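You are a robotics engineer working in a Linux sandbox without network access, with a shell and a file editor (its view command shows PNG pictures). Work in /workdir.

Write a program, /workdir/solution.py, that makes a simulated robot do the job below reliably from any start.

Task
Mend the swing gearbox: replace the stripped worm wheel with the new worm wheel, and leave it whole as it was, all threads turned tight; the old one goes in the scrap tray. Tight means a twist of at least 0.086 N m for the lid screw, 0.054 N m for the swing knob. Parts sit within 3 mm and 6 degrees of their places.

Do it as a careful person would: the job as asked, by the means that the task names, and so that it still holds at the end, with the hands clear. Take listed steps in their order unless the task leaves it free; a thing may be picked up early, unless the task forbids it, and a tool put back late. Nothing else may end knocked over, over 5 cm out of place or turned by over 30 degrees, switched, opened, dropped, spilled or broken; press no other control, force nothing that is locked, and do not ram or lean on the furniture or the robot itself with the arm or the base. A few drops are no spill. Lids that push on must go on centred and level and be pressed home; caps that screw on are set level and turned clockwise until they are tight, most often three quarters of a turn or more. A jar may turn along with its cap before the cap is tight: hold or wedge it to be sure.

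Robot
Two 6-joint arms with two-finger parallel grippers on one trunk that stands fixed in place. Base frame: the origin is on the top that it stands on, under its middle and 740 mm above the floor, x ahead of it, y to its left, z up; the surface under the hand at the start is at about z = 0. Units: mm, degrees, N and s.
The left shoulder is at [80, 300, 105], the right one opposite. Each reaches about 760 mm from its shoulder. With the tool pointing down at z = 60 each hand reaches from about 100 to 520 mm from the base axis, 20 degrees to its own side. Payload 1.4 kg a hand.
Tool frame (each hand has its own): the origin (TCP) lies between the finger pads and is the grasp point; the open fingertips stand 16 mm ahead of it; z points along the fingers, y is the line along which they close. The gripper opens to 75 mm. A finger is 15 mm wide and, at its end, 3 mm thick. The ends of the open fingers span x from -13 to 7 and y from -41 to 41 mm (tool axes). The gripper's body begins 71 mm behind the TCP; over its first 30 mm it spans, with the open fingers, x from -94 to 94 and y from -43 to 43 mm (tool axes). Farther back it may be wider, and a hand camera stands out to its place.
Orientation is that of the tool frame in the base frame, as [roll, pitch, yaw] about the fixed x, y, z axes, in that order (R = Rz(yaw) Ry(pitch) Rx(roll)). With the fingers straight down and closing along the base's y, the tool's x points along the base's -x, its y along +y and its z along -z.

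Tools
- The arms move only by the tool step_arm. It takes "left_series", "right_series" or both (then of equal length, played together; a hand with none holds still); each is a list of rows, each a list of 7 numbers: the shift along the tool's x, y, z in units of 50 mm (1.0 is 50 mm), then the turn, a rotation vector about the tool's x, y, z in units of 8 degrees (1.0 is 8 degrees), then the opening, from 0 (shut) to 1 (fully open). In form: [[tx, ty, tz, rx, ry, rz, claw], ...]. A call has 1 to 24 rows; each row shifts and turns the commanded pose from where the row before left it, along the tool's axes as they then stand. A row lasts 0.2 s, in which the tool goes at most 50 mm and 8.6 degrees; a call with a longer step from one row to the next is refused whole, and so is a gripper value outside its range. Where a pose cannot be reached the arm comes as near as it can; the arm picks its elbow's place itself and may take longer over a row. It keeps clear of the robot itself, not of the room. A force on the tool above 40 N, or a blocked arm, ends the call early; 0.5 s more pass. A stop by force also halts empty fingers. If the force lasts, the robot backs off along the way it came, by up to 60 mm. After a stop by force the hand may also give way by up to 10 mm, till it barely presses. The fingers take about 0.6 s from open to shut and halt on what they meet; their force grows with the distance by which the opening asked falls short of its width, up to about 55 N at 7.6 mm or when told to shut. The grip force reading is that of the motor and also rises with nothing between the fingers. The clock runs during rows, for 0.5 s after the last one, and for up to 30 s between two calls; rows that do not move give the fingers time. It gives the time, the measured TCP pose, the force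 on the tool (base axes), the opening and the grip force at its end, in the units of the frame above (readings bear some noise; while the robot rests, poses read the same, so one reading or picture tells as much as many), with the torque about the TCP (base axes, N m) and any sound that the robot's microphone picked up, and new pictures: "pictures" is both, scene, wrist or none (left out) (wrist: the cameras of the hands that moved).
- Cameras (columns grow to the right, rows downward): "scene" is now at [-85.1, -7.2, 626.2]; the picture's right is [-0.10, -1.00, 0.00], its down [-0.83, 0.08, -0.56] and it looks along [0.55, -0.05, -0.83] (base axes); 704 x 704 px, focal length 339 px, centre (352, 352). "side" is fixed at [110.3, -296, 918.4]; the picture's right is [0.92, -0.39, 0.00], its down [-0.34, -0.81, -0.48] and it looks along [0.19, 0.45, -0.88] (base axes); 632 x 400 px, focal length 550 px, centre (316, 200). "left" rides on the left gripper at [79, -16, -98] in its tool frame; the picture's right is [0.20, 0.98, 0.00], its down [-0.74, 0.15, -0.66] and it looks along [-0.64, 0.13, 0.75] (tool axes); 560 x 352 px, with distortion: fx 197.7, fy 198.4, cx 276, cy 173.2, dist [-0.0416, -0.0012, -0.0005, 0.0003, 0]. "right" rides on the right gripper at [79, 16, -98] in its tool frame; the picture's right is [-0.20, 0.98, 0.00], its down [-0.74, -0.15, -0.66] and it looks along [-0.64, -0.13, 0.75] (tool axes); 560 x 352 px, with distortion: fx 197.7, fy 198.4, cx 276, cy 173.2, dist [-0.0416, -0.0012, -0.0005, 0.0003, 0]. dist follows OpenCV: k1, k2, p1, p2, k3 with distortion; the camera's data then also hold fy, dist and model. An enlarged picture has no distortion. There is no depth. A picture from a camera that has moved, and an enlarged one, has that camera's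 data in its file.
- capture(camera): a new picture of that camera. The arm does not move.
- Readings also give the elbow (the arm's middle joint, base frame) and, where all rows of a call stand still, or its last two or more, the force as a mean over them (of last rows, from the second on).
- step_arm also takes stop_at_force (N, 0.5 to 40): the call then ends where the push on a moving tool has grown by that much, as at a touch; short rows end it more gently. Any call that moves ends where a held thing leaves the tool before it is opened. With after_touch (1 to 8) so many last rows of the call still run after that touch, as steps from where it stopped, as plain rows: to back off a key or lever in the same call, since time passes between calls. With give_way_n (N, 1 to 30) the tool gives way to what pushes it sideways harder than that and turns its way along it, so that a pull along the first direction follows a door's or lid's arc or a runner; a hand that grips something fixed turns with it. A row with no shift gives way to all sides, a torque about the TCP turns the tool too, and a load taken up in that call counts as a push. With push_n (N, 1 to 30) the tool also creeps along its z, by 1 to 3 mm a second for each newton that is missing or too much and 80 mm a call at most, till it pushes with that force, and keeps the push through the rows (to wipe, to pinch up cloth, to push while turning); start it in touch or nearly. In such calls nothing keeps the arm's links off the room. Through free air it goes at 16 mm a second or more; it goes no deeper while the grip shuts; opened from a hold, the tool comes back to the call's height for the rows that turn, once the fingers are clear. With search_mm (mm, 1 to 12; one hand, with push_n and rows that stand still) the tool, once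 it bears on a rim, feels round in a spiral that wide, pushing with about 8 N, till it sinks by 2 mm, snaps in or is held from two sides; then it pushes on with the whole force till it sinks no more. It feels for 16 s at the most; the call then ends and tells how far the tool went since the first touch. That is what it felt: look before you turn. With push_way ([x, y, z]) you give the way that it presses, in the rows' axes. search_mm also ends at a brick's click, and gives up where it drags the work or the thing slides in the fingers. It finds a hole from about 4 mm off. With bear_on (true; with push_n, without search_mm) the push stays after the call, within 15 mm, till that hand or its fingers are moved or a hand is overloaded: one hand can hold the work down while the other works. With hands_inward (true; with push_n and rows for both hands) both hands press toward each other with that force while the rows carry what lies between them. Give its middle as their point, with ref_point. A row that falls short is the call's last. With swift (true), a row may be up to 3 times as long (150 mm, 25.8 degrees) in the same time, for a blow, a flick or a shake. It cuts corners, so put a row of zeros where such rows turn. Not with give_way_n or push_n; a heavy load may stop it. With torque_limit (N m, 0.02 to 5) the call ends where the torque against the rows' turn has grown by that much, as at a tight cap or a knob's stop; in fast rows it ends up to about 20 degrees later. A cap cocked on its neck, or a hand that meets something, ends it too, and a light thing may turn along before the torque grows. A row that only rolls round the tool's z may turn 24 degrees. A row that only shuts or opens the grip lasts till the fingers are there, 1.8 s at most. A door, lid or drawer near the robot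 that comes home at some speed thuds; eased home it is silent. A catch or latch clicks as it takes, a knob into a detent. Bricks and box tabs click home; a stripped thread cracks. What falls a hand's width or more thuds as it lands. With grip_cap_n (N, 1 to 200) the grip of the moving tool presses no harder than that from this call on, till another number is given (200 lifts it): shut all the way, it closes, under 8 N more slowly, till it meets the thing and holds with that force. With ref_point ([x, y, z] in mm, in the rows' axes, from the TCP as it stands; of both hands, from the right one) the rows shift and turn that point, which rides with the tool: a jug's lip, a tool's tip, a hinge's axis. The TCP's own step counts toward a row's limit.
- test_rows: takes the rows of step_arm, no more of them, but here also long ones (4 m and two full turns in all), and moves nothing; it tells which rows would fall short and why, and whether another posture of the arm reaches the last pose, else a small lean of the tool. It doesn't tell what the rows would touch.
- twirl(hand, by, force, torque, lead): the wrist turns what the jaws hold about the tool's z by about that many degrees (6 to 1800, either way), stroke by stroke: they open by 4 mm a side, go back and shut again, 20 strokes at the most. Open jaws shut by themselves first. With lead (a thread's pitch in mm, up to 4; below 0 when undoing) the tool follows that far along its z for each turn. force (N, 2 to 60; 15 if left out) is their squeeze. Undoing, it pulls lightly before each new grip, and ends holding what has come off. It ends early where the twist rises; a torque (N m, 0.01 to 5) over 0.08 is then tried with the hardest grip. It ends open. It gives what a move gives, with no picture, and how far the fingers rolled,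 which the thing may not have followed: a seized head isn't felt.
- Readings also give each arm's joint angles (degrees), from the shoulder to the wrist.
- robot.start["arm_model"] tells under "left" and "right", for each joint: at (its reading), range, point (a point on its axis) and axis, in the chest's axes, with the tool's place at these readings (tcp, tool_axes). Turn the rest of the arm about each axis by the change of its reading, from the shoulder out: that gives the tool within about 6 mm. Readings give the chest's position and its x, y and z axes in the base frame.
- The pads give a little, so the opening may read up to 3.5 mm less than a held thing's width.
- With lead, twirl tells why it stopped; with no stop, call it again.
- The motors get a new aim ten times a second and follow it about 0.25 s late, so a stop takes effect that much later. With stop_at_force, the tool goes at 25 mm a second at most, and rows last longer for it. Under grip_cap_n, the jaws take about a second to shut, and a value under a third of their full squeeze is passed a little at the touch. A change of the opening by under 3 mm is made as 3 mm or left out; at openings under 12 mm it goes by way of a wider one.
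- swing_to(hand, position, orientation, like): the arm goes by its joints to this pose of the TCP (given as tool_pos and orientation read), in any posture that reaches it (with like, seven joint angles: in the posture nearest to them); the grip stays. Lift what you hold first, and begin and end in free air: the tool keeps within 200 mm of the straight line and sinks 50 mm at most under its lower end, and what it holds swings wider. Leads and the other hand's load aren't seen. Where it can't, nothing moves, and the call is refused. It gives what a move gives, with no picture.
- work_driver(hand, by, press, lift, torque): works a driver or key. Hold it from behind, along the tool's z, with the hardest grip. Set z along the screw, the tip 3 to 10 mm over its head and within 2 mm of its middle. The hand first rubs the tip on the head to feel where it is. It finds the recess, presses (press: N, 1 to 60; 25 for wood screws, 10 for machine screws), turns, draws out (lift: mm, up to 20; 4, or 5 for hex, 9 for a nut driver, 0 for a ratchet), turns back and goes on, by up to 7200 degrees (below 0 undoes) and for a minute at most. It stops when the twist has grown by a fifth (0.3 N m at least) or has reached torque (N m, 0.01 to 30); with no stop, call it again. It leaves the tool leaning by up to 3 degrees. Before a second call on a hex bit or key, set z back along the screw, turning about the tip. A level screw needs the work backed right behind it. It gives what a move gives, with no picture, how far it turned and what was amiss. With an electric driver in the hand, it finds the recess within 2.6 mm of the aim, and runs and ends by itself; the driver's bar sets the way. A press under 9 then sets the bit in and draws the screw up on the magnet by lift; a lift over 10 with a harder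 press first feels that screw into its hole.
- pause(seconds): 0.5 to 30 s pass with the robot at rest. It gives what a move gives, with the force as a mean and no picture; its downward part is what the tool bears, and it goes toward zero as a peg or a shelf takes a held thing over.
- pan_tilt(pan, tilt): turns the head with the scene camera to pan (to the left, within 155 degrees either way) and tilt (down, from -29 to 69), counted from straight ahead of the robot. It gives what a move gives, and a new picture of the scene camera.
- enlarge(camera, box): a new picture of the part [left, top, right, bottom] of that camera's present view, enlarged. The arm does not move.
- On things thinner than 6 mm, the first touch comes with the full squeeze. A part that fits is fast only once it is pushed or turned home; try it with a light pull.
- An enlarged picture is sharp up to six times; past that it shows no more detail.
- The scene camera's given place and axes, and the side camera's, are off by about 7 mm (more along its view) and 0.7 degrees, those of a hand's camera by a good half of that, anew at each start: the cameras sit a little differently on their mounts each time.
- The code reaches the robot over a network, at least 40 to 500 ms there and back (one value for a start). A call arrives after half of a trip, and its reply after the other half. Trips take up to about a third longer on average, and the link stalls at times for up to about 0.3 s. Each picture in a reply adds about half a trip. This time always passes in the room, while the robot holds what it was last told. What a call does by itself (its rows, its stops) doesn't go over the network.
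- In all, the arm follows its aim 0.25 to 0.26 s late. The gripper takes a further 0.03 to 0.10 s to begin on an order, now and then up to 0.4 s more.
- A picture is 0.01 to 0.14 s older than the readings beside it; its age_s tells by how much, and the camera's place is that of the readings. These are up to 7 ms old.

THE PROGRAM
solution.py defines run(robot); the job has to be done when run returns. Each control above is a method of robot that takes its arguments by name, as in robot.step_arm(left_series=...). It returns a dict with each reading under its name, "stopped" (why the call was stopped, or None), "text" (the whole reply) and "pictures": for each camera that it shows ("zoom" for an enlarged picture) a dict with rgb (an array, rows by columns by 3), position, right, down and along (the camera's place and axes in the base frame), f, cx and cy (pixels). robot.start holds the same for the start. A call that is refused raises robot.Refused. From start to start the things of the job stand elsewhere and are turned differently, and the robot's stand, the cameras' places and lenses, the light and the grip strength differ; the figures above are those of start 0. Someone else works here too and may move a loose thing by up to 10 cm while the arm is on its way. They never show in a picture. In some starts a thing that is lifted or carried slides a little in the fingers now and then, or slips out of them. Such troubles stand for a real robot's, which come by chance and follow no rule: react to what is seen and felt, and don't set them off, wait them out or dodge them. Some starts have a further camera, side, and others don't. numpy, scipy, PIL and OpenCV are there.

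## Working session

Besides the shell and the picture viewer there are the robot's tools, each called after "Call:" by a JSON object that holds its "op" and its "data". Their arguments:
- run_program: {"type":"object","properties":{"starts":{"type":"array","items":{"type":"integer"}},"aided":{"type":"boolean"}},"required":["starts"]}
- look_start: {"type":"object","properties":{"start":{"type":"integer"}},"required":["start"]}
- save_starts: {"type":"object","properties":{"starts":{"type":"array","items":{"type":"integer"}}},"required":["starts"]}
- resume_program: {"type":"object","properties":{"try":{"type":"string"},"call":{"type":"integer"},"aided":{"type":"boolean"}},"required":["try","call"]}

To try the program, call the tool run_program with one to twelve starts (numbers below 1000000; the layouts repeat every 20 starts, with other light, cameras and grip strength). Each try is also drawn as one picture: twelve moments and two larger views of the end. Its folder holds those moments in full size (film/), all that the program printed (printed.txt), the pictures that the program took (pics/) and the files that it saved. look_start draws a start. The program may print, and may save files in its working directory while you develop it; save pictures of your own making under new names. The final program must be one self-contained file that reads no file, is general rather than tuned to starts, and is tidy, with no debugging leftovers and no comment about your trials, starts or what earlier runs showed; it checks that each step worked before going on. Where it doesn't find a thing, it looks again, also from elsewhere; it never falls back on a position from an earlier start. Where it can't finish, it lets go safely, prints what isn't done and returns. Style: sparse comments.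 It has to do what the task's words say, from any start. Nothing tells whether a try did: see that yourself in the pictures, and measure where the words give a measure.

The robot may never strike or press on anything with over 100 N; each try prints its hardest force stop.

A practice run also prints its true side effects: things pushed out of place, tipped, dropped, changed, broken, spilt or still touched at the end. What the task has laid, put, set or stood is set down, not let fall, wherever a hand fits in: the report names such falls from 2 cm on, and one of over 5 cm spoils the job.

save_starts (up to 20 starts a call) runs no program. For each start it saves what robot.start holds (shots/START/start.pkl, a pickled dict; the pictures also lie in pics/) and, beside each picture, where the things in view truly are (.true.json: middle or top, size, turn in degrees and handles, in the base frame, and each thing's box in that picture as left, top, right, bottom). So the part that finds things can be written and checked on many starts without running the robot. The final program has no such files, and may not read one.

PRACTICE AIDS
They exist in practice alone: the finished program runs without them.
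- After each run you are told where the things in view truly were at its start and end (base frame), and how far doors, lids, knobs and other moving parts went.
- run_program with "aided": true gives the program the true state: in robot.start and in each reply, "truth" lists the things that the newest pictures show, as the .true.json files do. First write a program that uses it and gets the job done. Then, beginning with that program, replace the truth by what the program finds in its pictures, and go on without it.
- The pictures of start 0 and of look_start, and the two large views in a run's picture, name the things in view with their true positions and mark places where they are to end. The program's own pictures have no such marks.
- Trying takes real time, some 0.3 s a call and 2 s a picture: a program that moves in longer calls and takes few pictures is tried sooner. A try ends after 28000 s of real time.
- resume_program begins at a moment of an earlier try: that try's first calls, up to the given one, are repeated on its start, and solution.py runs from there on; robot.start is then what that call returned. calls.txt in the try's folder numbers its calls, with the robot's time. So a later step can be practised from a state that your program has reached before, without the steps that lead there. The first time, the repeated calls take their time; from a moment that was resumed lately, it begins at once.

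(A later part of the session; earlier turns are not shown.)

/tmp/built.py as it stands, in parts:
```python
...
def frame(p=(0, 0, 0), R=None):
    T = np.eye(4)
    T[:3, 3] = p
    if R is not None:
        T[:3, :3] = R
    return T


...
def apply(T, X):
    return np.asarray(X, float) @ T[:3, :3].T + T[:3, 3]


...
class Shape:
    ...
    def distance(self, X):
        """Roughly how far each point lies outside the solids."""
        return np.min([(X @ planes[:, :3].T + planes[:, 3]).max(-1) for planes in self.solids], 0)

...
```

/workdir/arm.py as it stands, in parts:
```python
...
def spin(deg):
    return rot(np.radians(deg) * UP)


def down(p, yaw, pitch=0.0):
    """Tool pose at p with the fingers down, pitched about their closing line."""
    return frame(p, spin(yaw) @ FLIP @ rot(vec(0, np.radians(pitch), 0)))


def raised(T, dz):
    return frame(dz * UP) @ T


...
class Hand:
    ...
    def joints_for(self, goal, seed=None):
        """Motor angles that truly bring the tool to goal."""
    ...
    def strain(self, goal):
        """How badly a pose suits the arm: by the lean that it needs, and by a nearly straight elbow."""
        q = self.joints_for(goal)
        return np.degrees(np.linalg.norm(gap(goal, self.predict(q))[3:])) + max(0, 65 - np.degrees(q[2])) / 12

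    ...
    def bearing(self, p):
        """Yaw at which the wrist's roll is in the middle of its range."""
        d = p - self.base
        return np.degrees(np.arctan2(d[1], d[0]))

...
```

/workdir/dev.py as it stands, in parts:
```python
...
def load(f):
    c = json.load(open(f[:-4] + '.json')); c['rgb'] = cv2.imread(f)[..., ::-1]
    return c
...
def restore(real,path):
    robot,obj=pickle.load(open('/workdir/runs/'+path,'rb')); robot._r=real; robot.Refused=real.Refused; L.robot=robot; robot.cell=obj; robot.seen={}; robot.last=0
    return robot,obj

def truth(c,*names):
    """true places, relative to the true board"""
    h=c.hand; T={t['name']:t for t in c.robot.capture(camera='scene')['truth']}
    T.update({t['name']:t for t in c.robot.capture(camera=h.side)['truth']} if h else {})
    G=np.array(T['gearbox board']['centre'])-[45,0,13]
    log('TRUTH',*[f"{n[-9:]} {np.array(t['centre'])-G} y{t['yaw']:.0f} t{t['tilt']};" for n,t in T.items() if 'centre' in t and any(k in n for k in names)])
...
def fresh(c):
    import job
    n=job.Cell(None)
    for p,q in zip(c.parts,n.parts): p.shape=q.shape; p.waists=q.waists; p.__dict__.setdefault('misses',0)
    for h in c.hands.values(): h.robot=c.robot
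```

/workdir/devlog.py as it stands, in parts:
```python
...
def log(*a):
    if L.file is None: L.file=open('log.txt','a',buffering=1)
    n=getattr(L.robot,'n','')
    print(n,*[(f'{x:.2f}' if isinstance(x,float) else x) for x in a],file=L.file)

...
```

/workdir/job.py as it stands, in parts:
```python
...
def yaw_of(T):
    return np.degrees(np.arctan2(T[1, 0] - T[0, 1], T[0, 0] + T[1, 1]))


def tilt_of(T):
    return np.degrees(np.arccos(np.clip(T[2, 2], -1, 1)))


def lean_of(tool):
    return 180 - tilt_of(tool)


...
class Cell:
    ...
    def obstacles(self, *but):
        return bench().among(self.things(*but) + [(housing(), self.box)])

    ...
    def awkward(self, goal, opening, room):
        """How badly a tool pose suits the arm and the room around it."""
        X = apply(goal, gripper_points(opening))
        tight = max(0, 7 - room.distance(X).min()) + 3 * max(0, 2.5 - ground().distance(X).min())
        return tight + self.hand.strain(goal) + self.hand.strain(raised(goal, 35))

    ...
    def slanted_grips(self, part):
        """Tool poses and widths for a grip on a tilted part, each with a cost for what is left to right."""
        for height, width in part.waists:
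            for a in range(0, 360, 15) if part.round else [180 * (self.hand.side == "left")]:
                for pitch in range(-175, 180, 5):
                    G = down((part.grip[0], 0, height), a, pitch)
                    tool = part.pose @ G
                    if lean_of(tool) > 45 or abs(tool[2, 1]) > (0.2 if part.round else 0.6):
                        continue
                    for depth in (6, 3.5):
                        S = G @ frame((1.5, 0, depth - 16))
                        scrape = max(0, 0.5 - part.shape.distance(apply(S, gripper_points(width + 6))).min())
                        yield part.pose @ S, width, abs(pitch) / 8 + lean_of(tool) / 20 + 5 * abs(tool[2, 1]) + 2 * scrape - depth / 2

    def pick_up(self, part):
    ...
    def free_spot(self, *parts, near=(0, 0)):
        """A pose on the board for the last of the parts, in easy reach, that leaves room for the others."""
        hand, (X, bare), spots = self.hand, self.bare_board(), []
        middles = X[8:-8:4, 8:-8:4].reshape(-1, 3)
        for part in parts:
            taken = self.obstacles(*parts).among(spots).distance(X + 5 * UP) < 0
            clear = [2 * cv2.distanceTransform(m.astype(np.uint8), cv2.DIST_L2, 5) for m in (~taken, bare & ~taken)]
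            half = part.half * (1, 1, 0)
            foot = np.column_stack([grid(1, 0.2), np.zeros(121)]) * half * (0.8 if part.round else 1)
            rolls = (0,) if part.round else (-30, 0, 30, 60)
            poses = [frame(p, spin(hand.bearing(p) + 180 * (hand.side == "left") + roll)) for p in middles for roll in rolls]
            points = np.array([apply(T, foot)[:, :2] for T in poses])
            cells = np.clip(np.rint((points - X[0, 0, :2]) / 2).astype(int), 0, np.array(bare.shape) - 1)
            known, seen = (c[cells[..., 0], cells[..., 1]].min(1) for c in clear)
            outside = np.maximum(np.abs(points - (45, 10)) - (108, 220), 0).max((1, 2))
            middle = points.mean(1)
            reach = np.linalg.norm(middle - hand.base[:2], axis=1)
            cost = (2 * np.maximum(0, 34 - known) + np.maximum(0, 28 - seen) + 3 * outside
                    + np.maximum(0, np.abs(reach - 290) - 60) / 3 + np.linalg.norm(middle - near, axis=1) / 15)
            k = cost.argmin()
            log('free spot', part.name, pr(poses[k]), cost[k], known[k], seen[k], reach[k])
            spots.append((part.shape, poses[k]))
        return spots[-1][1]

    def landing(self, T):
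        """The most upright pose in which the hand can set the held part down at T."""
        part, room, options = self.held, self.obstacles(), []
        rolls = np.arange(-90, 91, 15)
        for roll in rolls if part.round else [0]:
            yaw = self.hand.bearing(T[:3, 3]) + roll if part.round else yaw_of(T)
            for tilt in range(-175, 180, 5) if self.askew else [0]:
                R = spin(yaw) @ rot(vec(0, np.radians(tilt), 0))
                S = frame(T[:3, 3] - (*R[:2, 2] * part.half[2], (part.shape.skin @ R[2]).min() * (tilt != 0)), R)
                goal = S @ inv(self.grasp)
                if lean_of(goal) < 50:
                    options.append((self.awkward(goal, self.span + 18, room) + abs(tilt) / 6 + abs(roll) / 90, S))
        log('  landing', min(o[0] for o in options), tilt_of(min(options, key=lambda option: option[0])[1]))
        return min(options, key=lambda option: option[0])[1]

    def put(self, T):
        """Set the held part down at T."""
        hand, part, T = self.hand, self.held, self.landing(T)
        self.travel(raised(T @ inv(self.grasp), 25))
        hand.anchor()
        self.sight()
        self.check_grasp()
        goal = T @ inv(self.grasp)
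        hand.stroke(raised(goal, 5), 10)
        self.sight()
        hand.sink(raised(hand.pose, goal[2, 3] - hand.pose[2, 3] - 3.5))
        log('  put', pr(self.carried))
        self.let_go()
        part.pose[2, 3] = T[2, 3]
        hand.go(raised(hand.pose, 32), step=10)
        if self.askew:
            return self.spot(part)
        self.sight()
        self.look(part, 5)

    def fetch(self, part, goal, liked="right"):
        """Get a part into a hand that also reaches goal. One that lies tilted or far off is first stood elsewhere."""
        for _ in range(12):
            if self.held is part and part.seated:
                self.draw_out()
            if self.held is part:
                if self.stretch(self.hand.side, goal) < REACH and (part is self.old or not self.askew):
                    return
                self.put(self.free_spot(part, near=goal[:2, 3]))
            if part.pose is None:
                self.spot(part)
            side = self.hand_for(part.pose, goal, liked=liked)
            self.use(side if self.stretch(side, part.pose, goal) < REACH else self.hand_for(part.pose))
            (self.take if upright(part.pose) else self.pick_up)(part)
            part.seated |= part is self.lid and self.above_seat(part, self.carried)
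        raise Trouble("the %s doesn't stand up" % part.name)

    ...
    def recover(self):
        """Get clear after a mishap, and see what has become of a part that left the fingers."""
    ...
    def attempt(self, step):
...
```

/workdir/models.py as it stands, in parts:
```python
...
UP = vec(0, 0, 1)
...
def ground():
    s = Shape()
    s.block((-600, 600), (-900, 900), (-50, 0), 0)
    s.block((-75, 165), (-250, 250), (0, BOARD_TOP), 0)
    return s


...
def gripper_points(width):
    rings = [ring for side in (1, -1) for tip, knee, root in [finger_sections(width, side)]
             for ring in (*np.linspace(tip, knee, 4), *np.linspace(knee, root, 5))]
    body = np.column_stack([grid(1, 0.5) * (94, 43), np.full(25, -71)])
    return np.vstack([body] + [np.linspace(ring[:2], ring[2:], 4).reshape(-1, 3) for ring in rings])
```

```bash
cd /workdir && cat > drv_res.py <<'E'
import sys, os, re
sys.path.insert(0,'/workdir')
import cv2; cv2.setNumThreads(1)
import job, arm
from dev import *
CK={46:'056_start46/ck_0242_trouble.pkl',44:'056_start44/ck_0147_trouble.pkl'}
def run(real):
    k=int(re.search(r'start(\d+)',os.getcwd()).group(1))
    robot,c=restore(real,CK[k]); fresh(c)
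    c.recover()
    c.attempt(c.knob_off)
    truth(c,'knob')
E
cp drv_res.py solution.py
```

```text
(no output)
```

Call:
{"op": "resume_program", "data": {"try": "runs/056_start46", "call": 242, "aided": true}}

```text
start 46: the program ran to its end; ended at 3795 s after 2190 calls; force stops 0; side effects: none; picture: runs/057_start46/film.png
truly, at the start (base frame, mm): new worm wheel middle [166.0, 93.0, 23.0], turned 161.0 degrees; gearbox lid middle [220.0, -45.0, 43.0], turned -90.0 degrees; lid screw middle [220.0, -83.0, 55.0], turned -90.0 degrees; swing knob middle [217.0, -21.0, 69.0], turned -90.0 degrees; scrap top [325.0, 125.0, 16.0], turned -90.0 degrees; scrap tray middle [325.0, 125.0, 23.0], turned -90.0 degrees; gearbox leaflet middle [545.0, -45.0, 133.0], turned -90.0 degrees; gearbox board middle [265.0, -45.0, 13.0], turned -90.0 degrees; gearbox housing middle [220.0, -38.0, 40.0], turned -90.0 degrees
truly, at the end (base frame, mm): new worm wheel middle [166.0, 93.0, 23.0], turned 161.0 degrees; gearbox lid middle [220.0, -45.0, 43.0], turned -90.0 degrees; lid screw middle [220.0, -83.0, 55.0], turned -90.0 degrees; swing knob middle [327.0, -228.0, 25.0], turned 92.0 degrees; scrap top [325.0, 125.0, 16.0], turned -90.0 degrees; gearbox board middle [265.0, -45.0, 13.0], turned -90.0 degrees; scrap tray middle [325.0, 125.0, 23.0], turned -90.0 degrees; gearbox housing middle [220.0, -38.0, 40.0], turned -90.0 degrees; gearbox leaflet middle [545.0, -45.0, 133.0], turned -90.0 degrees
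Mishap: the swing knob doesn't stand up
Mishap: the swing knob doesn't stand up
Mishap: the swing knob doesn't stand up
Mishap: the swing knob doesn't stand up
Mishap: the swing knob doesn't stand up
```

Call:
{"op": "resume_program", "data": {"try": "runs/056_start44", "call": 147, "aided": true}}

```text
start 44: the program ran to its end; ended at 536 s after 98 calls; force stops 0; side effects: none; picture: runs/058_start44/film.png
truly, at the start (base frame, mm): new worm wheel middle [262.0, -40.0, 23.0], turned 175.0 degrees; gearbox lid middle [270.0, -145.0, 43.0], turned -90.0 degrees; lid screw middle [270.0, -183.0, 55.0], turned -90.0 degrees; swing knob middle [267.0, -121.0, 69.0], turned -90.0 degrees; scrap top [375.0, 25.0, 16.0], turned -90.0 degrees; gearbox board middle [315.0, -145.0, 13.0], turned -90.0 degrees; gearbox housing middle [270.0, -138.0, 40.0], turned -90.0 degrees; gearbox leaflet middle [595.0, -145.0, 133.0], turned -90.0 degrees; scrap tray middle [375.0, 25.0, 23.0], turned -90.0 degrees
truly, at the end (base frame, mm): new worm wheel middle [262.0, -40.0, 23.0], turned 175.0 degrees; gearbox lid middle [270.0, -145.0, 43.0], turned -90.0 degrees; lid screw middle [270.0, -183.0, 55.0], turned -90.0 degrees; swing knob middle [301.0, -266.0, 25.0], turned -145.0 degrees; scrap top [375.0, 25.0, 16.0], turned -90.0 degrees; gearbox housing middle [270.0, -138.0, 40.0], turned -90.0 degrees; gearbox board middle [315.0, -145.0, 13.0], turned -90.0 degrees; scrap tray middle [375.0, 25.0, 23.0], turned -90.0 degrees; gearbox leaflet middle [595.0, -145.0, 133.0], turned -90.0 degrees
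Mishap: the grip missed the swing knob
Mishap: the grip missed the swing knob
```

```bash
cd /workdir && grep -E "TROUBLE|spot swing|landing|pick up|picked|clasp|put |TRUTH" runs/057_start46/log.txt | cut -c1-200 | head -40; grep -E "TROUBLE|spot swing|landing|pick up|TRUTH" runs/057_start46/log.txt | cut -c1-200 | tail -14; echo; grep -E "TROUBLE|spot swing|landing|pick up|TRUTH" runs/058_start44/log.txt | cut -c1-200
```

```text
250 spot swing knob [  42. -104.   25.] 0.00 1.03 [  40.21 -103.87   37.89] lean [-2.07  0.06] yaw -0.0 177.93 | err [ 0.3 -0.1  0.1] y-106 t180
250   pick up 17.49 [  47.13 -107.76   33.04] lean [ 33.6  -20.22] yaw -30.0 21.80 43.19
262   picked [ 1.08  0.61 -5.86]
263   clasp swing knob 21.40 15.70 [  45.37 -107.93   39.22] lean [ 33.88 -19.95] yaw -29.7
266 free spot swing knob [88. -6. 12.] lean [0. 0.] yaw 45.8 5.87 38.0 38.0 347.11
266   landing 16.17 95.00
277   put [ 84.98 -22.28  24.54] lean [-13.88 -55.34] yaw 75.9
284 spot swing knob [88. -8. 25.] 0.00 0.74 [ 84.09 -23.47  23.79] lean [-14.54 -55.41] yaw 75.3 91.30 | err [-0.4 -0.1  0.5] y-15 t90
285 spot swing knob [-84. 358.  25.] 0.55 0.75 [-85.71 359.68   0.71] lean [ 2.2  -0.85] yaw -0.0 2.36 | err [ 172.2 -370.5   10.3] y-15 t90
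286 spot swing knob [ -78. -298.   25.] 0.53 0.38 [ -61.86 -316.55   11.79] lean [ 42.29 -38.65] yaw 137.6 90.83 | err [158.5 296.8  12.4] y-15 t90
287 spot swing knob [-18. -38.  25.] 0.23 -0.09 [-38.79 -46.95  58.98] lean [ -3.3  -56.96] yaw 86.7 95.21 | err [125.   23.  -33.8] y-15 t90
288 spot swing knob [-20.  14.  25.] 0.24 -0.17 [-37.9   11.47  57.24] lean [ 0.39 57.29] yaw -90.4 90.61 | err [125.   -9.5 -33.1] y-15 t90
288   pick up 7.57 [88.03 -8.5  33.55] lean [ 2.91 10.84] yaw 75.3 21.80 11.30
298   picked [ 0.12 -1.32 -1.4 ]
299   clasp swing knob 21.60 16.20 [86.87 -6.23 35.15] lean [ 2.61 10.38] yaw 75.6
302 free spot swing knob [ 88. -70.  12.] lean [0. 0.] yaw 37.4 7.48 39.181396 34.0 304.51
302   landing 6.17 35.00
312   put [ 85.27 -77.07  14.53] lean [13.29 30.43] yaw 67.3
319 spot swing knob [100. -54.  25.] 0.00 0.93 [ 92.71 -68.16  23.71] lean [-26.67 -50.7 ] yaw 62.3 90.92 | err [-0.8  0.7  0.5] y-27 t90
319   pick up 7.23 [100.31 -53.74  33.5 ] lean [ 7.34 13.89] yaw 62.3 21.80 15.92
329   picked [-0.06  0.62 -0.25]
330   clasp swing knob 22.10 16.20 [100.18 -54.19  34.05] lean [ 7.18 13.58] yaw 62.2
333 free spot swing knob [  32. -110.   12.] lean [0. 0.] yaw 37.9 7.62 36.0 36.0 235.73
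333   landing 5.00 30.00
343   put [  27.41 -113.47   14.45] lean [23.14 18.02] yaw 38.0
350 spot swing knob [ 48. -98.  25.] 0.00 1.12 [  34.15 -107.38   24.25] lean [-46.29 -33.6 ] yaw 36.0 93.31 | err [-0.7  0.8  0.5] y-52 t90
350   pick up 7.29 [ 47.67 -97.58  33.35] lean [14.59 10.55] yaw 36.0 21.80 18.31
360   picked [ 0.14 -0.89 -1.36]
361   clasp swing knob 21.60 16.50 [ 47.41 -96.07  35.31] lean [14.57 10.28] yaw 36.1
364 free spot swing knob [88. -6. 12.] lean [0. 0.] yaw 45.8 5.87 38.0 37.150394 347.11
364   landing 5.33 30.00
374   put [ 85.21 -13.7   13.95] lean [ 7.34 28.08] yaw 75.9
381 spot swing knob [98. 12. 25.] 0.00 0.98 [92.33 -3.77 23.55] lean [-22.19 -52.82] yaw 67.2 90.24 | err [-0.4 -0.2  0.5] y-23 t90
381   pick up 7.89 [99.46 13.21 33.57] lean [2.02 4.83] yaw 67.2 21.80 5.24
395   picked [-0.54  0.48  0.2 ]
396   clasp swing knob 21.60 15.80 [99.47 12.71 34.03] lean [2.04 4.83] yaw 67.4
399 free spot swing knob [ 88. -46.  12.] lean [0. 0.] yaw 40.8 6.64 38.0 27.968998 319.65
399   landing 7.00 40.00
409   put [ 84.37 -54.96  15.5 ] lean [12.4  34.89] yaw 70.8
416 spot swing knob [ 88. -34.  25.] 0.00 0.80 [ 87.47 -47.06  21.8 ] lean [14.93 55.14] yaw 74.9 85.59 | err [-0.9 -0.4  1.2] y-18 t90
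2306   landing 6.17 35.00
2323 spot swing knob [ 94. -30.  25.] 0.00 0.95 [ 89.09 -43.87  23.63] lean [-19.76 -53.78] yaw 69.8 90.57 | err [-0.6 -0.3  0.5] y160 t90
2323   pick up 7.53 [ 94.39 -29.46  33.59] lean [3.63 9.87] yaw 69.8 21.80 10.57
2345 free spot swing knob [  32. -110.   12.] lean [0. 0.] yaw 37.9 7.62 36.0 36.0 235.73
2345   landing 5.33 30.00
2362 spot swing knob [  54. -110.   25.] 0.00 1.15 [  36.33 -112.03   23.47] lean [56.7   8.22] yaw 8.2 89.88 | err [-0.2  0.2  0.5] y97 t90
2362   pick up 6.52 [  53.99 -109.47   33.21] lean [23.85  3.45] yaw 8.2 21.80 24.88
2373 TROUBLE knob_off the swing knob doesn't stand up
2379 free spot swing knob [88. -6. 12.] lean [0. 0.] yaw 45.8 5.87 38.0 38.0 347.11
2379   landing 3.67 20.00
2396 spot swing knob [ 92. -14.  25.] 0.00 1.02 [ 84.96 -12.71  12.6 ] lean [-1.43 -0.17] yaw 0.0 1.44 | err [ 0.4 -0.3 -0.6] y122 t0
2413 free spot swing knob [ 104. -182.   12.] lean [0. 0.] yaw 15.8 13.97 34.762794 34.762794 268.06
2413   landing 0.00 0.00
2432 TRUTH wing knob [ 107. -183.   25.] y92 t0;

155 spot swing knob [44. 18. 25.] 0.00 1.15 [35.89 19.68 23.37] lean [11.49 -2.25] yaw -0.2 11.79 | err [-20.5   4.8  29.9] y-116 t0
155   pick up 2.08 [38.47 18.55 52.  ] lean [ 1.56 -2.25] yaw -0.2 21.80 2.74
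168 TROUBLE knob_off the grip missed the swing knob
174 spot swing knob [44. 18. 25.] 0.00 1.15 [35.96 19.65 23.36] lean [11.09 -2.43] yaw -0.2 11.43 | err [-20.5   4.9  29.9] y-116 t0
174   pick up 2.12 [38.34 18.42 52.  ] lean [ 1.16 -2.44] yaw -0.2 21.80 2.70
191 TROUBLE knob_off the grip missed the swing knob
208 spot swing knob [ 44. -20.  25.] 0.00 1.28 [17.85 24.65 53.2 ] lean [-0.4  -0.09] yaw 0.0 0.41 | err [ 0.2 -0.6 -0.2] y-116 t0
226 free spot swing knob [  32. -118.   12.] lean [0. 0.] yaw 9.7 8.15 34.362797 34.362797 250.82
226   landing 0.00 0.00
245 TRUTH wing knob [  31. -121.   25.] y-145 t0;
```

```bash
cd /workdir && python3 - <<'E'
s=open('job.py').read()
old=s[s.index("    def landing(self, T):"):s.index("    def put(self, T):")]
new='''    def landing(self, T):
        """The most upright pose in which the hand can set the held part down at T.

        If it may fall over, then not away from the arm, which couldn't grip it from beyond."""
        part, room, options = self.held, self.obstacles(), []
        for roll in np.arange(-90, 91, 15) if part.round else [0]:
            yaw = self.hand.bearing(T[:3, 3]) + roll if part.round else yaw_of(T)
            for tilt in range(-175, 180, 5) if self.askew else [0]:
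                R = spin(yaw) @ rot(vec(0, np.radians(tilt), 0))
                S = frame(T[:3, 3] - (*R[:2, 2] * part.half[2], (part.shape.skin @ R[2]).min() * (tilt != 0)), R)
                goal = S @ inv(self.grasp)
                away = part.round * max(0, np.cos(np.radians(roll)) * np.sin(np.radians(tilt)))
                if lean_of(goal) < 50:
                    options.append((self.awkward(goal, self.span + 18, room) + abs(tilt) / 6 + abs(roll) / 90 + 8 * away, S))
        log('  landing', min(o[0] for o in options), tilt_of(min(options, key=lambda option: option[0])[1]))
        return min(options, key=lambda option: option[0])[1]

'''
s=s.replace(old,new)
s=s.replace("for _ in range(12):\n            if self.held is part and part.seated","for _ in range(8):\n            if self.held is part and part.seated")
open('job.py','w').write(s)
E
grep -n "range(8)" job.py
```

```text
502:        for _ in range(8):
```

Call:
{"op": "resume_program", "data": {"try": "runs/056_start46", "call": 242, "aided": true}}

```text
start 46: the program ran to its end; ended at 943 s after 346 calls; force stops 0; side effects: none; picture: runs/059_start46/film.png
truly, at the start (base frame, mm): new worm wheel middle [166.0, 93.0, 23.0], turned 161.0 degrees; gearbox lid middle [220.0, -45.0, 43.0], turned -90.0 degrees; lid screw middle [220.0, -83.0, 55.0], turned -90.0 degrees; swing knob middle [217.0, -21.0, 69.0], turned -90.0 degrees; scrap top [325.0, 125.0, 16.0], turned -90.0 degrees; scrap tray middle [325.0, 125.0, 23.0], turned -90.0 degrees; gearbox leaflet middle [545.0, -45.0, 133.0], turned -90.0 degrees; gearbox board middle [265.0, -45.0, 13.0], turned -90.0 degrees; gearbox housing middle [220.0, -38.0, 40.0], turned -90.0 degrees
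truly, at the end (base frame, mm): new worm wheel middle [166.0, 93.0, 23.0], turned 161.0 degrees; gearbox lid middle [220.0, -45.0, 43.0], turned -90.0 degrees; lid screw middle [220.0, -83.0, 55.0], turned -90.0 degrees; swing knob middle [283.0, -218.0, 25.0], turned 42.0 degrees; scrap top [325.0, 125.0, 16.0], turned -90.0 degrees; gearbox board middle [265.0, -45.0, 13.0], turned -90.0 degrees; gearbox housing middle [220.0, -38.0, 40.0], turned -90.0 degrees; scrap tray middle [325.0, 125.0, 23.0], turned -90.0 degrees; gearbox leaflet middle [557.0, -43.0, 133.0], turned -88.0 degrees
Mishap: the right arm was stopped (stopped in row 10 (right hand): the arm was blocked; the commanded pose is now the measured one)
```

```bash
cd /workdir && grep -E "TROUBLE|spot swing|landing|pick up|picked|put |free spot|TRUTH|>>" runs/059_start46/log.txt | cut -c1-200 | head -70
```

```text
250 spot swing knob [  42. -104.   25.] 0.00 1.02 [  40.22 -103.84   37.89] lean [-2.07  0.18] yaw -0.0 177.92 | err [ 0.3 -0.1  0.1] y-106 t180
250   pick up 17.36 [  47.13 -107.75   33.05] lean [ 33.6  -20.13] yaw -30.0 21.80 43.12
262   picked [ 1.29  0.96 -5.14]
266 free spot swing knob [88. -6. 12.] lean [0. 0.] yaw 45.8 5.87 38.0 38.0 347.11
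266   landing 16.83 95.00
277   put [ 97.9  -15.47  25.07] lean [ 40.73 -40.09] yaw 135.5
284 spot swing knob [88. -6. 25.] 0.00 1.01 [ 97.03 -15.1   23.35] lean [-40.7   40.32] yaw 135.3 89.32 | err [ 0.2 -0.   0.5] y45 t90
284   pick up 6.72 [80.18  1.6  32.51] lean [-13.45  13.36] yaw -44.7 21.80 19.32
298   picked [1.05 0.46 0.04]
302 free spot swing knob [  32. -110.   12.] lean [0. 0.] yaw 37.9 7.62 36.0 36.0 235.73
302   landing 5.00 25.00
312   put [  36.04 -113.1    15.62] lean [-19.1   14.46] yaw -37.1
319 spot swing knob [ 18. -94.  25.] 0.00 1.09 [  26.95 -102.69   23.4 ] lean [-38.62  42.32] yaw 132.4 89.56 | err [-0.2  0.1  0.5] y42 t90
319   pick up 8.17 [ 14.73 -89.29  33.13] lean [-6.39  7.05] yaw -47.6 21.80 9.56
329   picked [ 1.27 -0.2  -0.66]
333 free spot swing knob [ 96. -14.  12.] lean [0. 0.] yaw 43.9 6.46 46.0 32.0 347.13
333   landing 6.83 35.00
335    >> step_arm stopped in row 10 (right hand): the arm was blocked; the commanded pose is  the right forearm leant on something, up to 25 N
335 TROUBLE knob_off the right arm was stopped (stopped in row 10 (right hand): the arm was blocked; the commanded pose is now the measured one)
341 free spot swing knob [88. -6. 12.] lean [0. 0.] yaw 45.8 5.87 38.0 31.575195 347.11
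341   landing 6.83 35.00
347    >> step_arm  the right forearm leant on something, up to 8 N
348    >> pause  the right forearm leant on something, up to 6 N
350    >> step_arm  the right forearm leant on something, up to 8 N
351   put [96.21 -9.54 19.25] lean [-25.35  22.05] yaw -43.9
352    >> step_arm  the right forearm leant on something, up to 4 N
358 spot swing knob [76.  6. 25.] 0.00 0.99 [85.93 -2.88 23.39] lean [-43.79  36.95] yaw 139.8 89.49 | err [ 0.  -0.5  0.5] y50 t90
358   pick up 6.72 [70.84  9.85 32.44] lean [-14.61  12.33] yaw -40.2 21.80 19.49
372   picked [-0.05 -0.16 -0.14]
376 free spot swing knob [  32. -110.   12.] lean [0. 0.] yaw 37.9 7.62 36.0 36.0 235.73
376   landing 5.00 25.00
386   put [  35.21 -112.96   19.68] lean [-19.12  14.14] yaw -37.2
393 spot swing knob [ 14. -96.  25.] 0.00 1.08 [  25.42 -104.58   23.34] lean [-42.19  38.76] yaw 137.4 89.29 | err [ 0.1 -0.2  0.5] y47 t90
393   pick up 7.47 [ 12.1  -92.34  33.15] lean [-6.8   6.27] yaw -42.6 21.80 9.29
403   picked [0.59 0.98 0.26]
407 free spot swing knob [ 96. -14.  12.] lean [0. 0.] yaw 43.9 6.46 46.0 32.0 347.13
407   landing 6.83 35.00
414    >> pause  the right forearm leant on something, up to 5 N
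416    >> step_arm  the right forearm leant on something, up to 5 N
417   put [101.3  -17.07  20.47] lean [-24.03  23.14] yaw -45.5
424 spot swing knob [82.  0. 25.] 0.00 1.01 [92.48 -8.69 23.34] lean [-40.86  40.16] yaw 135.5 89.31 | err [-0.2 -0.4  0.5] y45 t90
424   pick up 6.72 [78.42  5.14 32.47] lean [-13.5  13.3] yaw -44.5 21.80 19.31
434   picked [-0.79  0.62 -1.45]
438 free spot swing knob [ 88. -70.  12.] lean [0. 0.] yaw 37.4 7.48 39.181396 30.362797 304.51
438   landing 5.17 25.00
448   put [ 91.12 -75.72  19.71] lean [-14.39  19.31] yaw -52.9
455 spot swing knob [ 80. -52.  25.] 0.00 1.06 [ 86.34 -62.89  22.12] lean [-26.25  50.84] yaw 117.3 87.00 | err [-0.4  0.4  1.2] y25 t90
455   pick up 6.60 [ 75.63 -42.16  32.24] lean [-7.71 14.87] yaw -62.7 21.80 17.00
465   picked [-0.39 -0.17 -0.03]
469 free spot swing knob [  32. -110.   12.] lean [0. 0.] yaw 37.9 7.62 36.0 36.0 235.73
469   landing 5.00 25.00
479   put [  34.67 -113.34   15.43] lean [-19.05  14.26] yaw -37.0
486 spot swing knob [ 14. -98.  25.] 0.00 1.07 [  24.36 -105.61   23.4 ] lean [-45.42  34.92] yaw 142.4 89.57 | err [-0.1 -0.3  0.5] y53 t90
486   pick up 7.10 [  9.33 -94.05  32.82] lean [-11.43   8.77] yaw -37.6 21.80 14.57
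496   picked [ 0.3  -0.97  0.1 ]
500 free spot swing knob [ 96. -14.  12.] lean [0. 0.] yaw 43.9 6.46 46.0 32.0 347.13
500   landing 6.00 30.00
509    >> step_arm  the right forearm leant on something, up to 4 N
510   put [100.33 -17.6   18.62] lean [-20.43  20.34] yaw -45.6
517 spot swing knob [78.  0. 25.] 0.00 1.07 [89.16 -9.   23.25] lean [-43.37  37.43] yaw 139.2 88.88 | err [-0.3 -0.5  0.5] y48 t90
517   pick up 6.52 [70.67  6.95 32.15] lean [-17.56  15.16] yaw -40.8 21.80 23.88
531   picked [ 0.17 -0.79 -0.37]
535 free spot swing knob [  32. -110.   12.] lean [0. 0.] yaw 37.9 7.62 36.0 34.0 235.73
535   landing 4.17 20.00
545   put [  33.6  -112.62   14.74] lean [-15.44  11.7 ] yaw -37.0
552 spot swing knob [  42. -118.   25.] 0.00 1.00 [  35.51 -115.21   12.6 ] lean [-0.55 -0.37] yaw 0.0 0.67 | err [ 0.6 -0.7 -0.6] y58 t0
569 free spot lid [112.  -6.  12.] lean [0. 0.] yaw 103.1 20.23 34.0 20.0 364.25
569 free spot swing knob [  64. -174.   12.] lean [0. 0.] yaw 20.4 12.36 73.51318 34.0 232.48
569   landing 0.00 0.00
580   put [  63.37 -173.05   11.58] lean [ 0.15 -0.49] yaw 20.4
```

View /workdir/runs/059_start46/film.png

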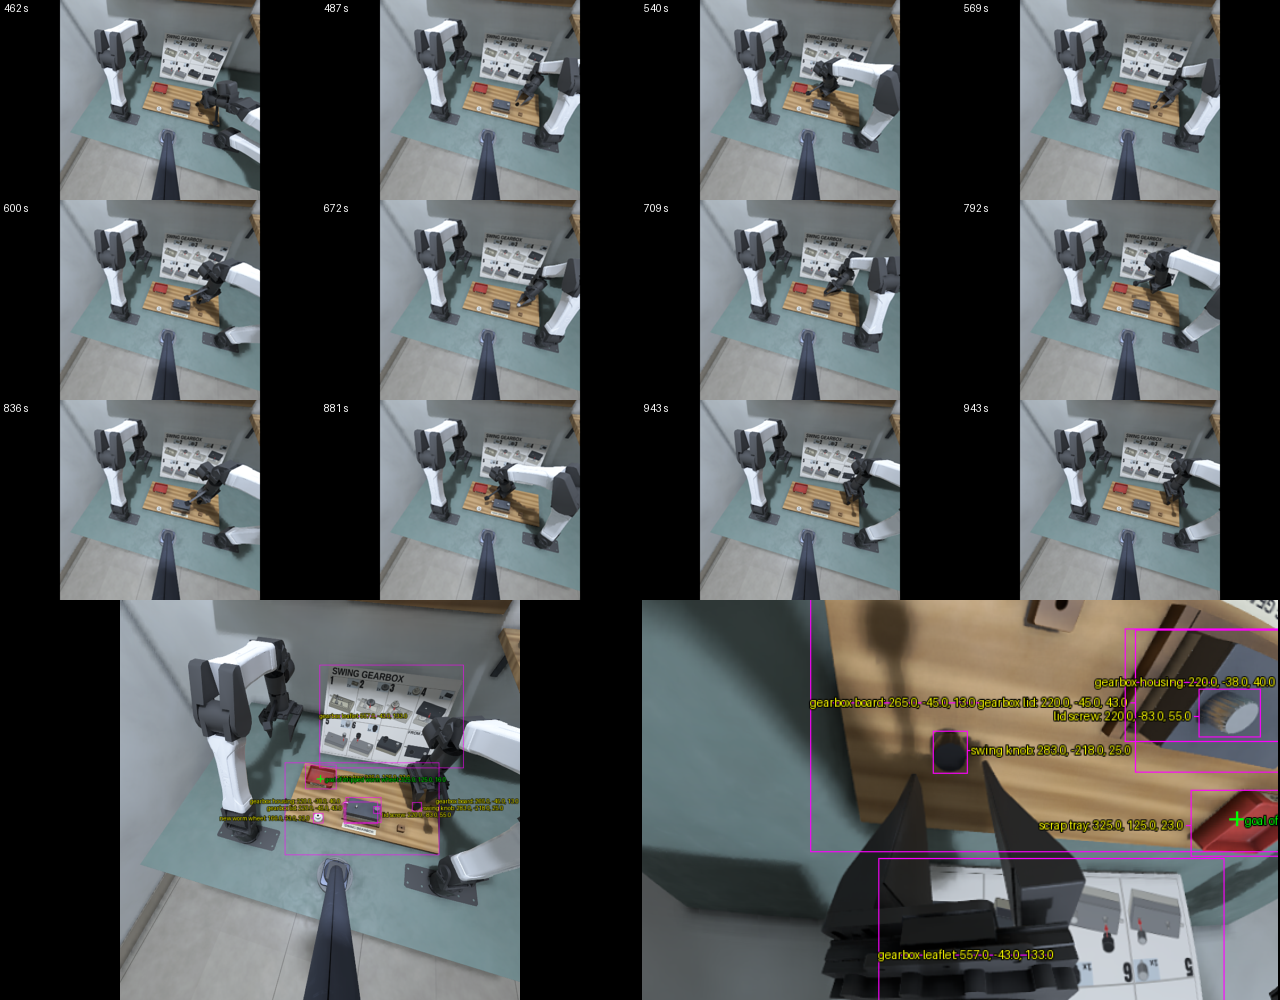

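```bash
cd /workdir && cat > t35.py <<'E'
import pickle, sys
from dev import *
import job
from job import *
robot,c=pickle.load(open('runs/056_start46/ck_0242_trouble.pkl','rb')); fresh(c)
c.held=None
part=c.knob; h=c.hand
print('base',h.base, np.degrees(h.chain.limits).round(0).tolist())
for yaw in (135,-45,220,40):
    part.pose=frame((97,-15,23.2),spin(yaw)@rot(vec(0,np.radians(90),0)))
    room=c.obstacles(part); rows={}
    for goal, width, cost in c.slanted_grips(part):
        G=inv(part.pose)@goal; rel=round(lean_of(G))
        if rel>90 or abs(goal[2,1])>0.01 or rel%15: continue
        X=apply(goal,gripper_points(width+16))
        t=(cost+c.awkward(goal,width+16,room),cost,room.distance(X).min(),ground().distance(X).min(),h.strain(goal),h.strain(raised(goal,35)),goal[2,0],np.degrees(h.joints_for(goal)).round(0))
        k=(rel,goal[2,0]>0)
        if k not in rows or t[0]<rows[k][0]: rows[k]=t
    print('top toward',yaw)
    for k in sorted(rows): print(k,np.round(rows[k][:-1],1),rows[k][-1])
E
python3 t35.py
```

```text
base [-153.96 -254.88   64.1 ] [[-146.0, 171.0], [-86.0, 116.0], [14.0, 173.0], [-86.0, 86.0], [4.0, 176.0], [-116.0, 116.0]]
top toward 135
(45, np.False_) [17.6  6.1 -4.5  2.7  0.   0.  -0.7] [ 59.  28.  95.  72. 131. 110.]
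(45, np.True_) [22.   6.1 -8.9  3.1  0.   0.   0.7] [ 68.  40.  92.  71. 128. -59.]
(60, np.False_) [10.3  7.2  4.   3.7  0.   0.  -0.5] [ 53.  23.  98.  65. 117.  99.]
(60, np.True_) [22.4  7.2 -8.1  4.   0.   0.   0.5] [ 64.  31.  96.  65. 115. -68.]
(75, np.False_) [ 7.1  7.1 15.9  2.9  0.   0.  -0.3] [ 45.  20. 100.  60. 103.  89.]
(75, np.True_) [16.   7.1 -1.9  3.   0.   0.   0.3] [ 58.  25.  99.  60. 102. -77.]
(90, np.False_) [ 8.3  8.2 23.   4.7  0.   0.   0. ] [ 37.  21. 100.  59.  88.  82.]
top toward -45
(45, np.False_) [ 9.2  6.1 46.4  2.7  1.5  1.5 -0.7] [  25.   31.   91.   76.   47. -116.]
(45, np.True_) [ 6.1  6.1 50.   3.1  0.   0.   0.7] [16. 45. 85. 77. 50. 51.]
(60, np.False_) [ 7.3  7.2 42.1  3.7  0.   0.  -0.5] [  30.   25.   95.   69.   59. -107.]
(60, np.True_) [ 7.3  7.2 46.9  4.   0.   0.   0.5] [20. 35. 91. 68. 61. 62.]
(75, np.False_) [ 7.1  7.1 32.3  2.9  0.   0.  -0.3] [ 39.  21.  99.  62.  73. -97.]
(75, np.True_) [ 7.1  7.1 49.2  3.   0.   0.   0.3] [25. 28. 96. 63. 74. 69.]
(90, np.False_) [ 8.3  8.2 36.9  4.7  0.   0.   0. ] [32. 23. 99. 60. 88. 77.]
top toward 220
(45, np.False_) [12.8  6.1  0.3  2.7  0.   0.  -0.7] [ 43. -11. 146.   1.  90.   2.]
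(45, np.True_) [113.1   6.1  -5.5   3.1  47.3  47.2   0.7] [ 16.   5. 144.  14.  45. 116.]
(60, np.False_) [ 9.   7.2  5.3  3.7  0.   0.  -0.5] [ 42.  -1. 129.  23.  89.   2.]
(60, np.True_) [115.4   6.   -4.2   1.8  48.1  48.1   0.5] [ 19.   7. 134.  30.  52. 116.]
(75, np.False_) [ 7.1  7.1 15.9  2.9  0.   0.  -0.3] [ 42.  12. 112.  42.  88.   2.]
(75, np.True_) [117.5   7.1  -3.7   3.   49.9  49.8   0.3] [ 21.  13. 122.  46.  58. 116.]
(90, np.False_) [ 8.3  8.2 21.   4.7  0.   0.   0. ] [42. 26. 94. 61. 88.  1.]
top toward 40
(45, np.False_) [135.8   6.1  31.3   2.7  63.8  65.8  -0.7] [ 32.  40.  76.  86.  79. 116.]
(45, np.True_) [75.6  6.1 18.2  3.1 32.4 37.1  0.7] [40. 50. 58. 86. 86.  2.]
(60, np.False_) [124.8   7.2  29.6   3.7  58.2  59.4  -0.5] [ 29.  40.  77.  86.  74. 116.]
(60, np.True_) [46.2  6.  20.1  1.8 16.7 21.5  0.5] [41. 50. 59. 86. 87.  1.]
(75, np.False_) [117.1   7.1  33.2   2.9  55.   55.   -0.3] [ 27.  38.  82.  83.  69. 116.]
(75, np.True_) [14.7  7.1 40.   3.   1.4  6.2  0.3] [41. 49. 60. 86. 87.  1.]
(90, np.False_) [ 8.3  8.2 32.8  4.7  0.   0.   0. ] [41. 33. 83. 65. 88.  1.]
```

```bash
cd /workdir && python3 - <<'E'
s=open('job.py').read()
old=s[s.index("    def landing(self, T):"):s.index("    def put(self, T):")]
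new='''    def landing(self, T):
        """The most upright pose in which the hand can set the held part down at T.

        If it may fall over, then to a side from which a leaning hand can get it."""
        part, room, options = self.held, self.obstacles(), []
        for roll in np.arange(-90, 91, 15) if part.round else [0]:
            yaw = self.hand.bearing(T[:3, 3]) + roll if part.round else yaw_of(T)
            again = {way: min(9, *(self.awkward(down(T[:3, 3] + 22 * UP, yaw, 40 * way) @ spin(a), part.opening, room)
                                   for a in (0, 180))) for way in (-1, 1) if self.askew}
            for tilt in range(-175, 180, 5) if self.askew else [0]:
                R = spin(yaw) @ rot(vec(0, np.radians(tilt), 0))
                S = frame(T[:3, 3] - (*R[:2, 2] * part.half[2], (part.shape.skin @ R[2]).min() * (tilt != 0)), R)
                goal = S @ inv(self.grasp)
                if lean_of(goal) < 50:
                    cost = abs(tilt) / 6 + abs(roll) / 90 + (again[np.sign(tilt)] / 3 if abs(tilt) > 20 else 0)
                    options.append((cost + self.awkward(goal, self.span + 18, room), S))
        log('  landing', min(o[0] for o in options), tilt_of(min(options, key=lambda option: option[0])[1]))
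        return min(options, key=lambda option: option[0])[1]

'''
s=s.replace(old,new)
s=s.replace('''        """How badly a tool pose suits the arm and the room around it."""
        X = apply(goal, gripper_points(opening))
        tight = max(0, 7 - room.distance(X).min()) + 3 * max(0, 2.5 - ground().distance(X).min())
''','''        """How badly a tool pose suits the arm and the room around it; a leaflet stands behind the board."""
        X = apply(goal, gripper_points(opening))
        tight = max(0, 7 - room.distance(X).min()) + 3 * max(0, 2.5 - ground().distance(X).min())
        tight += max(0, apply(goal, -230 * UP)[0] - 180) / 4
''')
s=s.replace('''            cost = (2 * np.maximum(0, 34 - known) + np.maximum(0, 28 - seen) + 3 * outside
''','''            cost = (2 * np.maximum(0, 34 - known) + self.askew * np.maximum(0, 90 - known) / 4
                    + np.maximum(0, 28 - seen) + 3 * outside
''')
open('job.py','w').write(s)
E
cat > t36.py <<'E'
import pickle, sys, time
from dev import *
import job
from job import *
job.log=lambda *a,**k:None
robot,c=pickle.load(open('runs/056_start46/ck_0242_trouble.pkl','rb')); fresh(c)
part=c.knob; h=c.hand; rng=np.random.default_rng(0)
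def pick():
    room,best=c.obstacles(part),(np.inf,None,0)
    for goal, width, cost in sorted(c.slanted_grips(part), key=lambda grip: grip[2]):
        if cost < best[0]:
            best = min(best, (cost + c.awkward(goal, width + 16, room), goal, width), key=lambda grip: grip[0])
    return best
for yaw in (0,40,90,135,180,220,270,315,None):
    part.pose=frame((97,-15,23.2),spin(yaw)@rot(vec(0,np.radians(90),0))) if yaw is not None else frame((97,-15,38),FLIP)
    out=[]
    for n in range(4):
        c.held=None; b=pick(); c.held=part; c.grasp=inv(b[1])@part.pose; c.askew=True; c.span=21.8; part.pose=None
        p=[(75,-130),(60,-190),(90,-110)][n%3]
        t=time.time(); S=c.landing(frame((*p,12))); t=time.time()-t
        d=np.degrees(np.arctan2(S[1,2],S[0,2])); G=S@inv(c.grasp)
        out.append(f'pick {lean_of(b[1]):.0f} ({b[0]:.0f}) land {tilt_of(S):.0f} dir {d:.0f} wx {apply(G,-230*UP)[0]:.0f} {t:.0f}s')
        if tilt_of(S)<22: break
        part.pose=frame((*p,23.2),spin(d)@rot(vec(0,np.radians(90),0)))
    print(yaw,' | '.join(out))
E
python3 t36.py
```

```text
Traceback (most recent call last):
  File "/workdir/t36.py", line 20, in <module>
    t=time.time(); S=c.landing(frame((*p,12))); t=time.time()-t
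                     ~~~~~~~~~^^^^^^^^^^^^^^^^
  File "/workdir/job.py", line 472, in landing
    again = {way: min(9, *(self.awkward(down(T[:3, 3] + 22 * UP, yaw, 40 * way) @ spin(a), part.opening, room)
                  ~~~^^^^^^^^^^^^^^^^^^^^^^^^^^^^^^^^^^^^^^^^^^^^^^^^^^^^^^^^^^^^^^^^^^^^^^^^^^^^^^^^^^^^^^^^^
  File "/workdir/job.py", line 472, in <genexpr>
    again = {way: min(9, *(self.awkward(down(T[:3, 3] + 22 * UP, yaw, 40 * way) @ spin(a), part.opening, room)
                                        ~~~~~~~~~~~~~~~~~~~~~~~~~~~~~~~~~~~~~~~~^~~~~~~~~
ValueError: matmul: Input operand 1 has a mismatch in its core dimension 0, with gufunc signature (n?,k),(k,m?)->(n?,m?) (size 3 is different from 4)
```

```bash
cd /workdir && python3 - <<'E'
s=open('job.py').read()
s=s.replace('''            again = {way: min(9, *(self.awkward(down(T[:3, 3] + 22 * UP, yaw, 40 * way) @ spin(a), part.opening, room)
                                   for a in (0, 180))) for way in (-1, 1) if self.askew}
''','''            again = {way: min(9, *(self.awkward(down(T[:3, 3] + 22 * UP, yaw + a, way * pitch), part.opening, room)
                                   for a, pitch in ((0, 40), (180, -40)))) for way in (-1, 1) if self.askew}
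''')
open('job.py','w').write(s)
E
python3 t36.py
```

```text
0 pick 10 (8) land 35 dir 29 wx -72 2s | pick 20 (7) land 25 dir -43 wx -64 2s | pick 20 (7) land 25 dir 91 wx 92 2s | pick 20 (7) land 25 dir 29 wx -73 2s
40 pick 5 (8) land 40 dir 29 wx -74 2s | pick 20 (7) land 25 dir -43 wx -64 2s | pick 20 (7) land 25 dir 91 wx 92 2s | pick 20 (7) land 25 dir 29 wx -73 2s
90 pick 15 (7) land 30 dir 29 wx -74 2s | pick 20 (7) land 25 dir -43 wx -64 2s | pick 20 (7) land 25 dir 91 wx 92 2s | pick 20 (7) land 25 dir 29 wx -73 2s
135 pick 15 (7) land 30 dir 74 wx 28 4s | pick 20 (7) land 25 dir -43 wx -64 2s | pick 20 (7) land 25 dir 91 wx 92 2s | pick 20 (7) land 25 dir 29 wx -73 2s
180 pick 15 (7) land 30 dir 74 wx 28 4s | pick 20 (7) land 25 dir -43 wx -64 2s | pick 20 (7) land 25 dir 91 wx 92 2s | pick 20 (7) land 25 dir 29 wx -73 2s
220 pick 35 (7) land 10 dir 74 wx 27 4s
270 pick 45 (6) land 0 dir 0 wx -76 2s
315 pick 20 (7) land 25 dir 29 wx -73 2s | pick 20 (7) land 25 dir -43 wx -64 2s | pick 20 (7) land 25 dir 91 wx 92 2s | pick 20 (7) land 25 dir 29 wx -73 2s
None pick 45 (17) land 175 dir -151 wx 170 2s | pick 45 (6) land 0 dir 0 wx -57 4s
```

```bash
cd /workdir && python3 - <<'E'
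s=open('job.py').read()
s=s.replace('''                        yield part.pose @ S, width, abs(pitch) / 8 + lean_of(tool) / 20 + 5 * abs(tool[2, 1]) + 2 * scrape - depth / 2
''','''                        left = abs(pitch) / 8 + 3 * (abs(pitch) > 55)
                        yield part.pose @ S, width, left + lean_of(tool) / 20 + 5 * abs(tool[2, 1]) + 2 * scrape - depth / 2
''')
s=s.replace("(again[np.sign(tilt)] / 3 if abs(tilt) > 20 else 0)","(again[np.sign(tilt)] / 2 if abs(tilt) > 20 else 0)")
open('job.py','w').write(s)
s=open('t36.py').read()
s=s.replace("c.grasp=inv(b[1])@part.pose;","T=inv(b[1])@part.pose; c.grasp=frame((T[0,3],0,T[2,3]),rot((0, np.arctan2(-T[0, 2], -T[2, 2]), 0)) @ FLIP);")
open('t36.py','w').write(s)
E
python3 t36.py
```

```text
0 pick 10 (11) land 35 dir 29 wx -72 2s | pick 20 (10) land 25 dir -43 wx -64 2s | pick 35 (7) land 10 dir 46 wx -30 2s
40 pick 5 (11) land 40 dir 29 wx -74 2s | pick 20 (10) land 25 dir -43 wx -64 2s | pick 35 (7) land 10 dir 46 wx -30 2s
90 pick 15 (10) land 30 dir 29 wx -74 2s | pick 20 (10) land 25 dir -43 wx -64 2s | pick 35 (7) land 10 dir 46 wx -30 2s
135 pick 35 (8) land 10 dir 119 wx 156 2s
180 pick 40 (10) land 5 dir 119 wx 156 2s
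220 pick 35 (7) land 10 dir 119 wx 156 2s
270 pick 45 (6) land 0 dir 0 wx -76 2s
315 pick 20 (10) land 25 dir 29 wx -73 2s | pick 20 (10) land 25 dir -43 wx -64 2s | pick 35 (7) land 10 dir 46 wx -30 2s
None pick 45 (20) land 90 dir 29 wx -75 2s | pick 20 (10) land 25 dir -43 wx -64 2s | pick 35 (7) land 10 dir 46 wx -30 2s
```

Call:
{"op": "resume_program", "data": {"try": "runs/056_start46", "call": 242, "aided": true}}

```text
start 46: the program ran to its end; ended at 610 s after 107 calls; force stops 0; side effects: none; picture: runs/060_start46/film.png
truly, at the start (base frame, mm): new worm wheel middle [166.0, 93.0, 23.0], turned 161.0 degrees; gearbox lid middle [220.0, -45.0, 43.0], turned -90.0 degrees; lid screw middle [220.0, -83.0, 55.0], turned -90.0 degrees; swing knob middle [217.0, -21.0, 69.0], turned -90.0 degrees; scrap top [325.0, 125.0, 16.0], turned -90.0 degrees; scrap tray middle [325.0, 125.0, 23.0], turned -90.0 degrees; gearbox leaflet middle [545.0, -45.0, 133.0], turned -90.0 degrees; gearbox board middle [265.0, -45.0, 13.0], turned -90.0 degrees; gearbox housing middle [220.0, -38.0, 40.0], turned -90.0 degrees
truly, at the end (base frame, mm): new worm wheel middle [166.0, 93.0, 23.0], turned 161.0 degrees; gearbox lid middle [220.0, -45.0, 43.0], turned -90.0 degrees; lid screw middle [220.0, -83.0, 55.0], turned -90.0 degrees; swing knob middle [252.0, -155.0, 25.0], turned -52.0 degrees; scrap top [325.0, 125.0, 16.0], turned -90.0 degrees; gearbox housing middle [220.0, -38.0, 40.0], turned -90.0 degrees; gearbox board middle [265.0, -45.0, 13.0], turned -90.0 degrees; scrap tray middle [325.0, 125.0, 23.0], turned -90.0 degrees; gearbox leaflet middle [545.0, -45.0, 133.0], turned -90.0 degrees
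```

```bash
cd /workdir && grep -E "TROUBLE|spot swing|landing|pick up|picked|put |free spot|TRUTH|>>" runs/060_start46/log.txt | cut -c1-200 | head -50
```

```text
250 spot swing knob [  42. -104.   25.] 0.00 1.02 [  40.22 -103.86   37.89] lean [-2.08  0.14] yaw -0.0 177.92 | err [ 0.3 -0.1  0.1] y-106 t180
250   pick up 20.74 [  46.34 -107.31   33.66] lean [ 30.28 -18.3 ] yaw -30.0 21.80 38.14
260   picked [ 0.59  0.74 -0.46]
264 free spot swing knob [136. -70.  12.] lean [0. 0.] yaw 32.5 10.89 87.1814 30.0 343.88
264   landing 18.33 100.00
274   put [141.18 -83.64  26.77] lean [ 16.77 -53.92] yaw 107.3
281 spot swing knob [136. -72.  25.] 0.00 1.00 [141.4  -84.52  23.34] lean [-17.48  54.56] yaw 107.8 89.28 | err [-0.4  0.1  0.5] y16 t90
281   pick up 6.84 [135.05 -64.71  34.7 ] lean [-9.86 30.73] yaw 107.8 21.80 34.28
291   picked [ 0.78  0.74 -0.  ]
295 free spot swing knob [ 120. -126.   12.] lean [0. 0.] yaw 25.2 11.58 91.96899 32.362797 302.76
295   landing 1.83 10.00
306   put [ 118.6  -126.81   13.  ] lean [7.6  6.24] yaw 40.6
313 spot swing knob [ 128. -130.   25.] 0.00 1.05 [ 119.19 -126.56   12.6 ] lean [-0.45  0.2 ] yaw -0.0 0.49 | err [-0.1 -0.5 -0.6] y-65 t0
330 free spot lid [112. -30.  12.] lean [0. 0.] yaw 100.2 7.73 38.0 35.968994 348.29
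330 free spot swing knob [  32. -110.   12.] lean [0. 0.] yaw 37.9 7.64 36.0 36.0 235.73
330   landing 0.00 0.00
341   put [  32.39 -109.6    11.61] lean [ 0.19 -0.1 ] yaw 37.9
349 TRUTH wing knob [  32. -110.   25.] y-52 t0;
```

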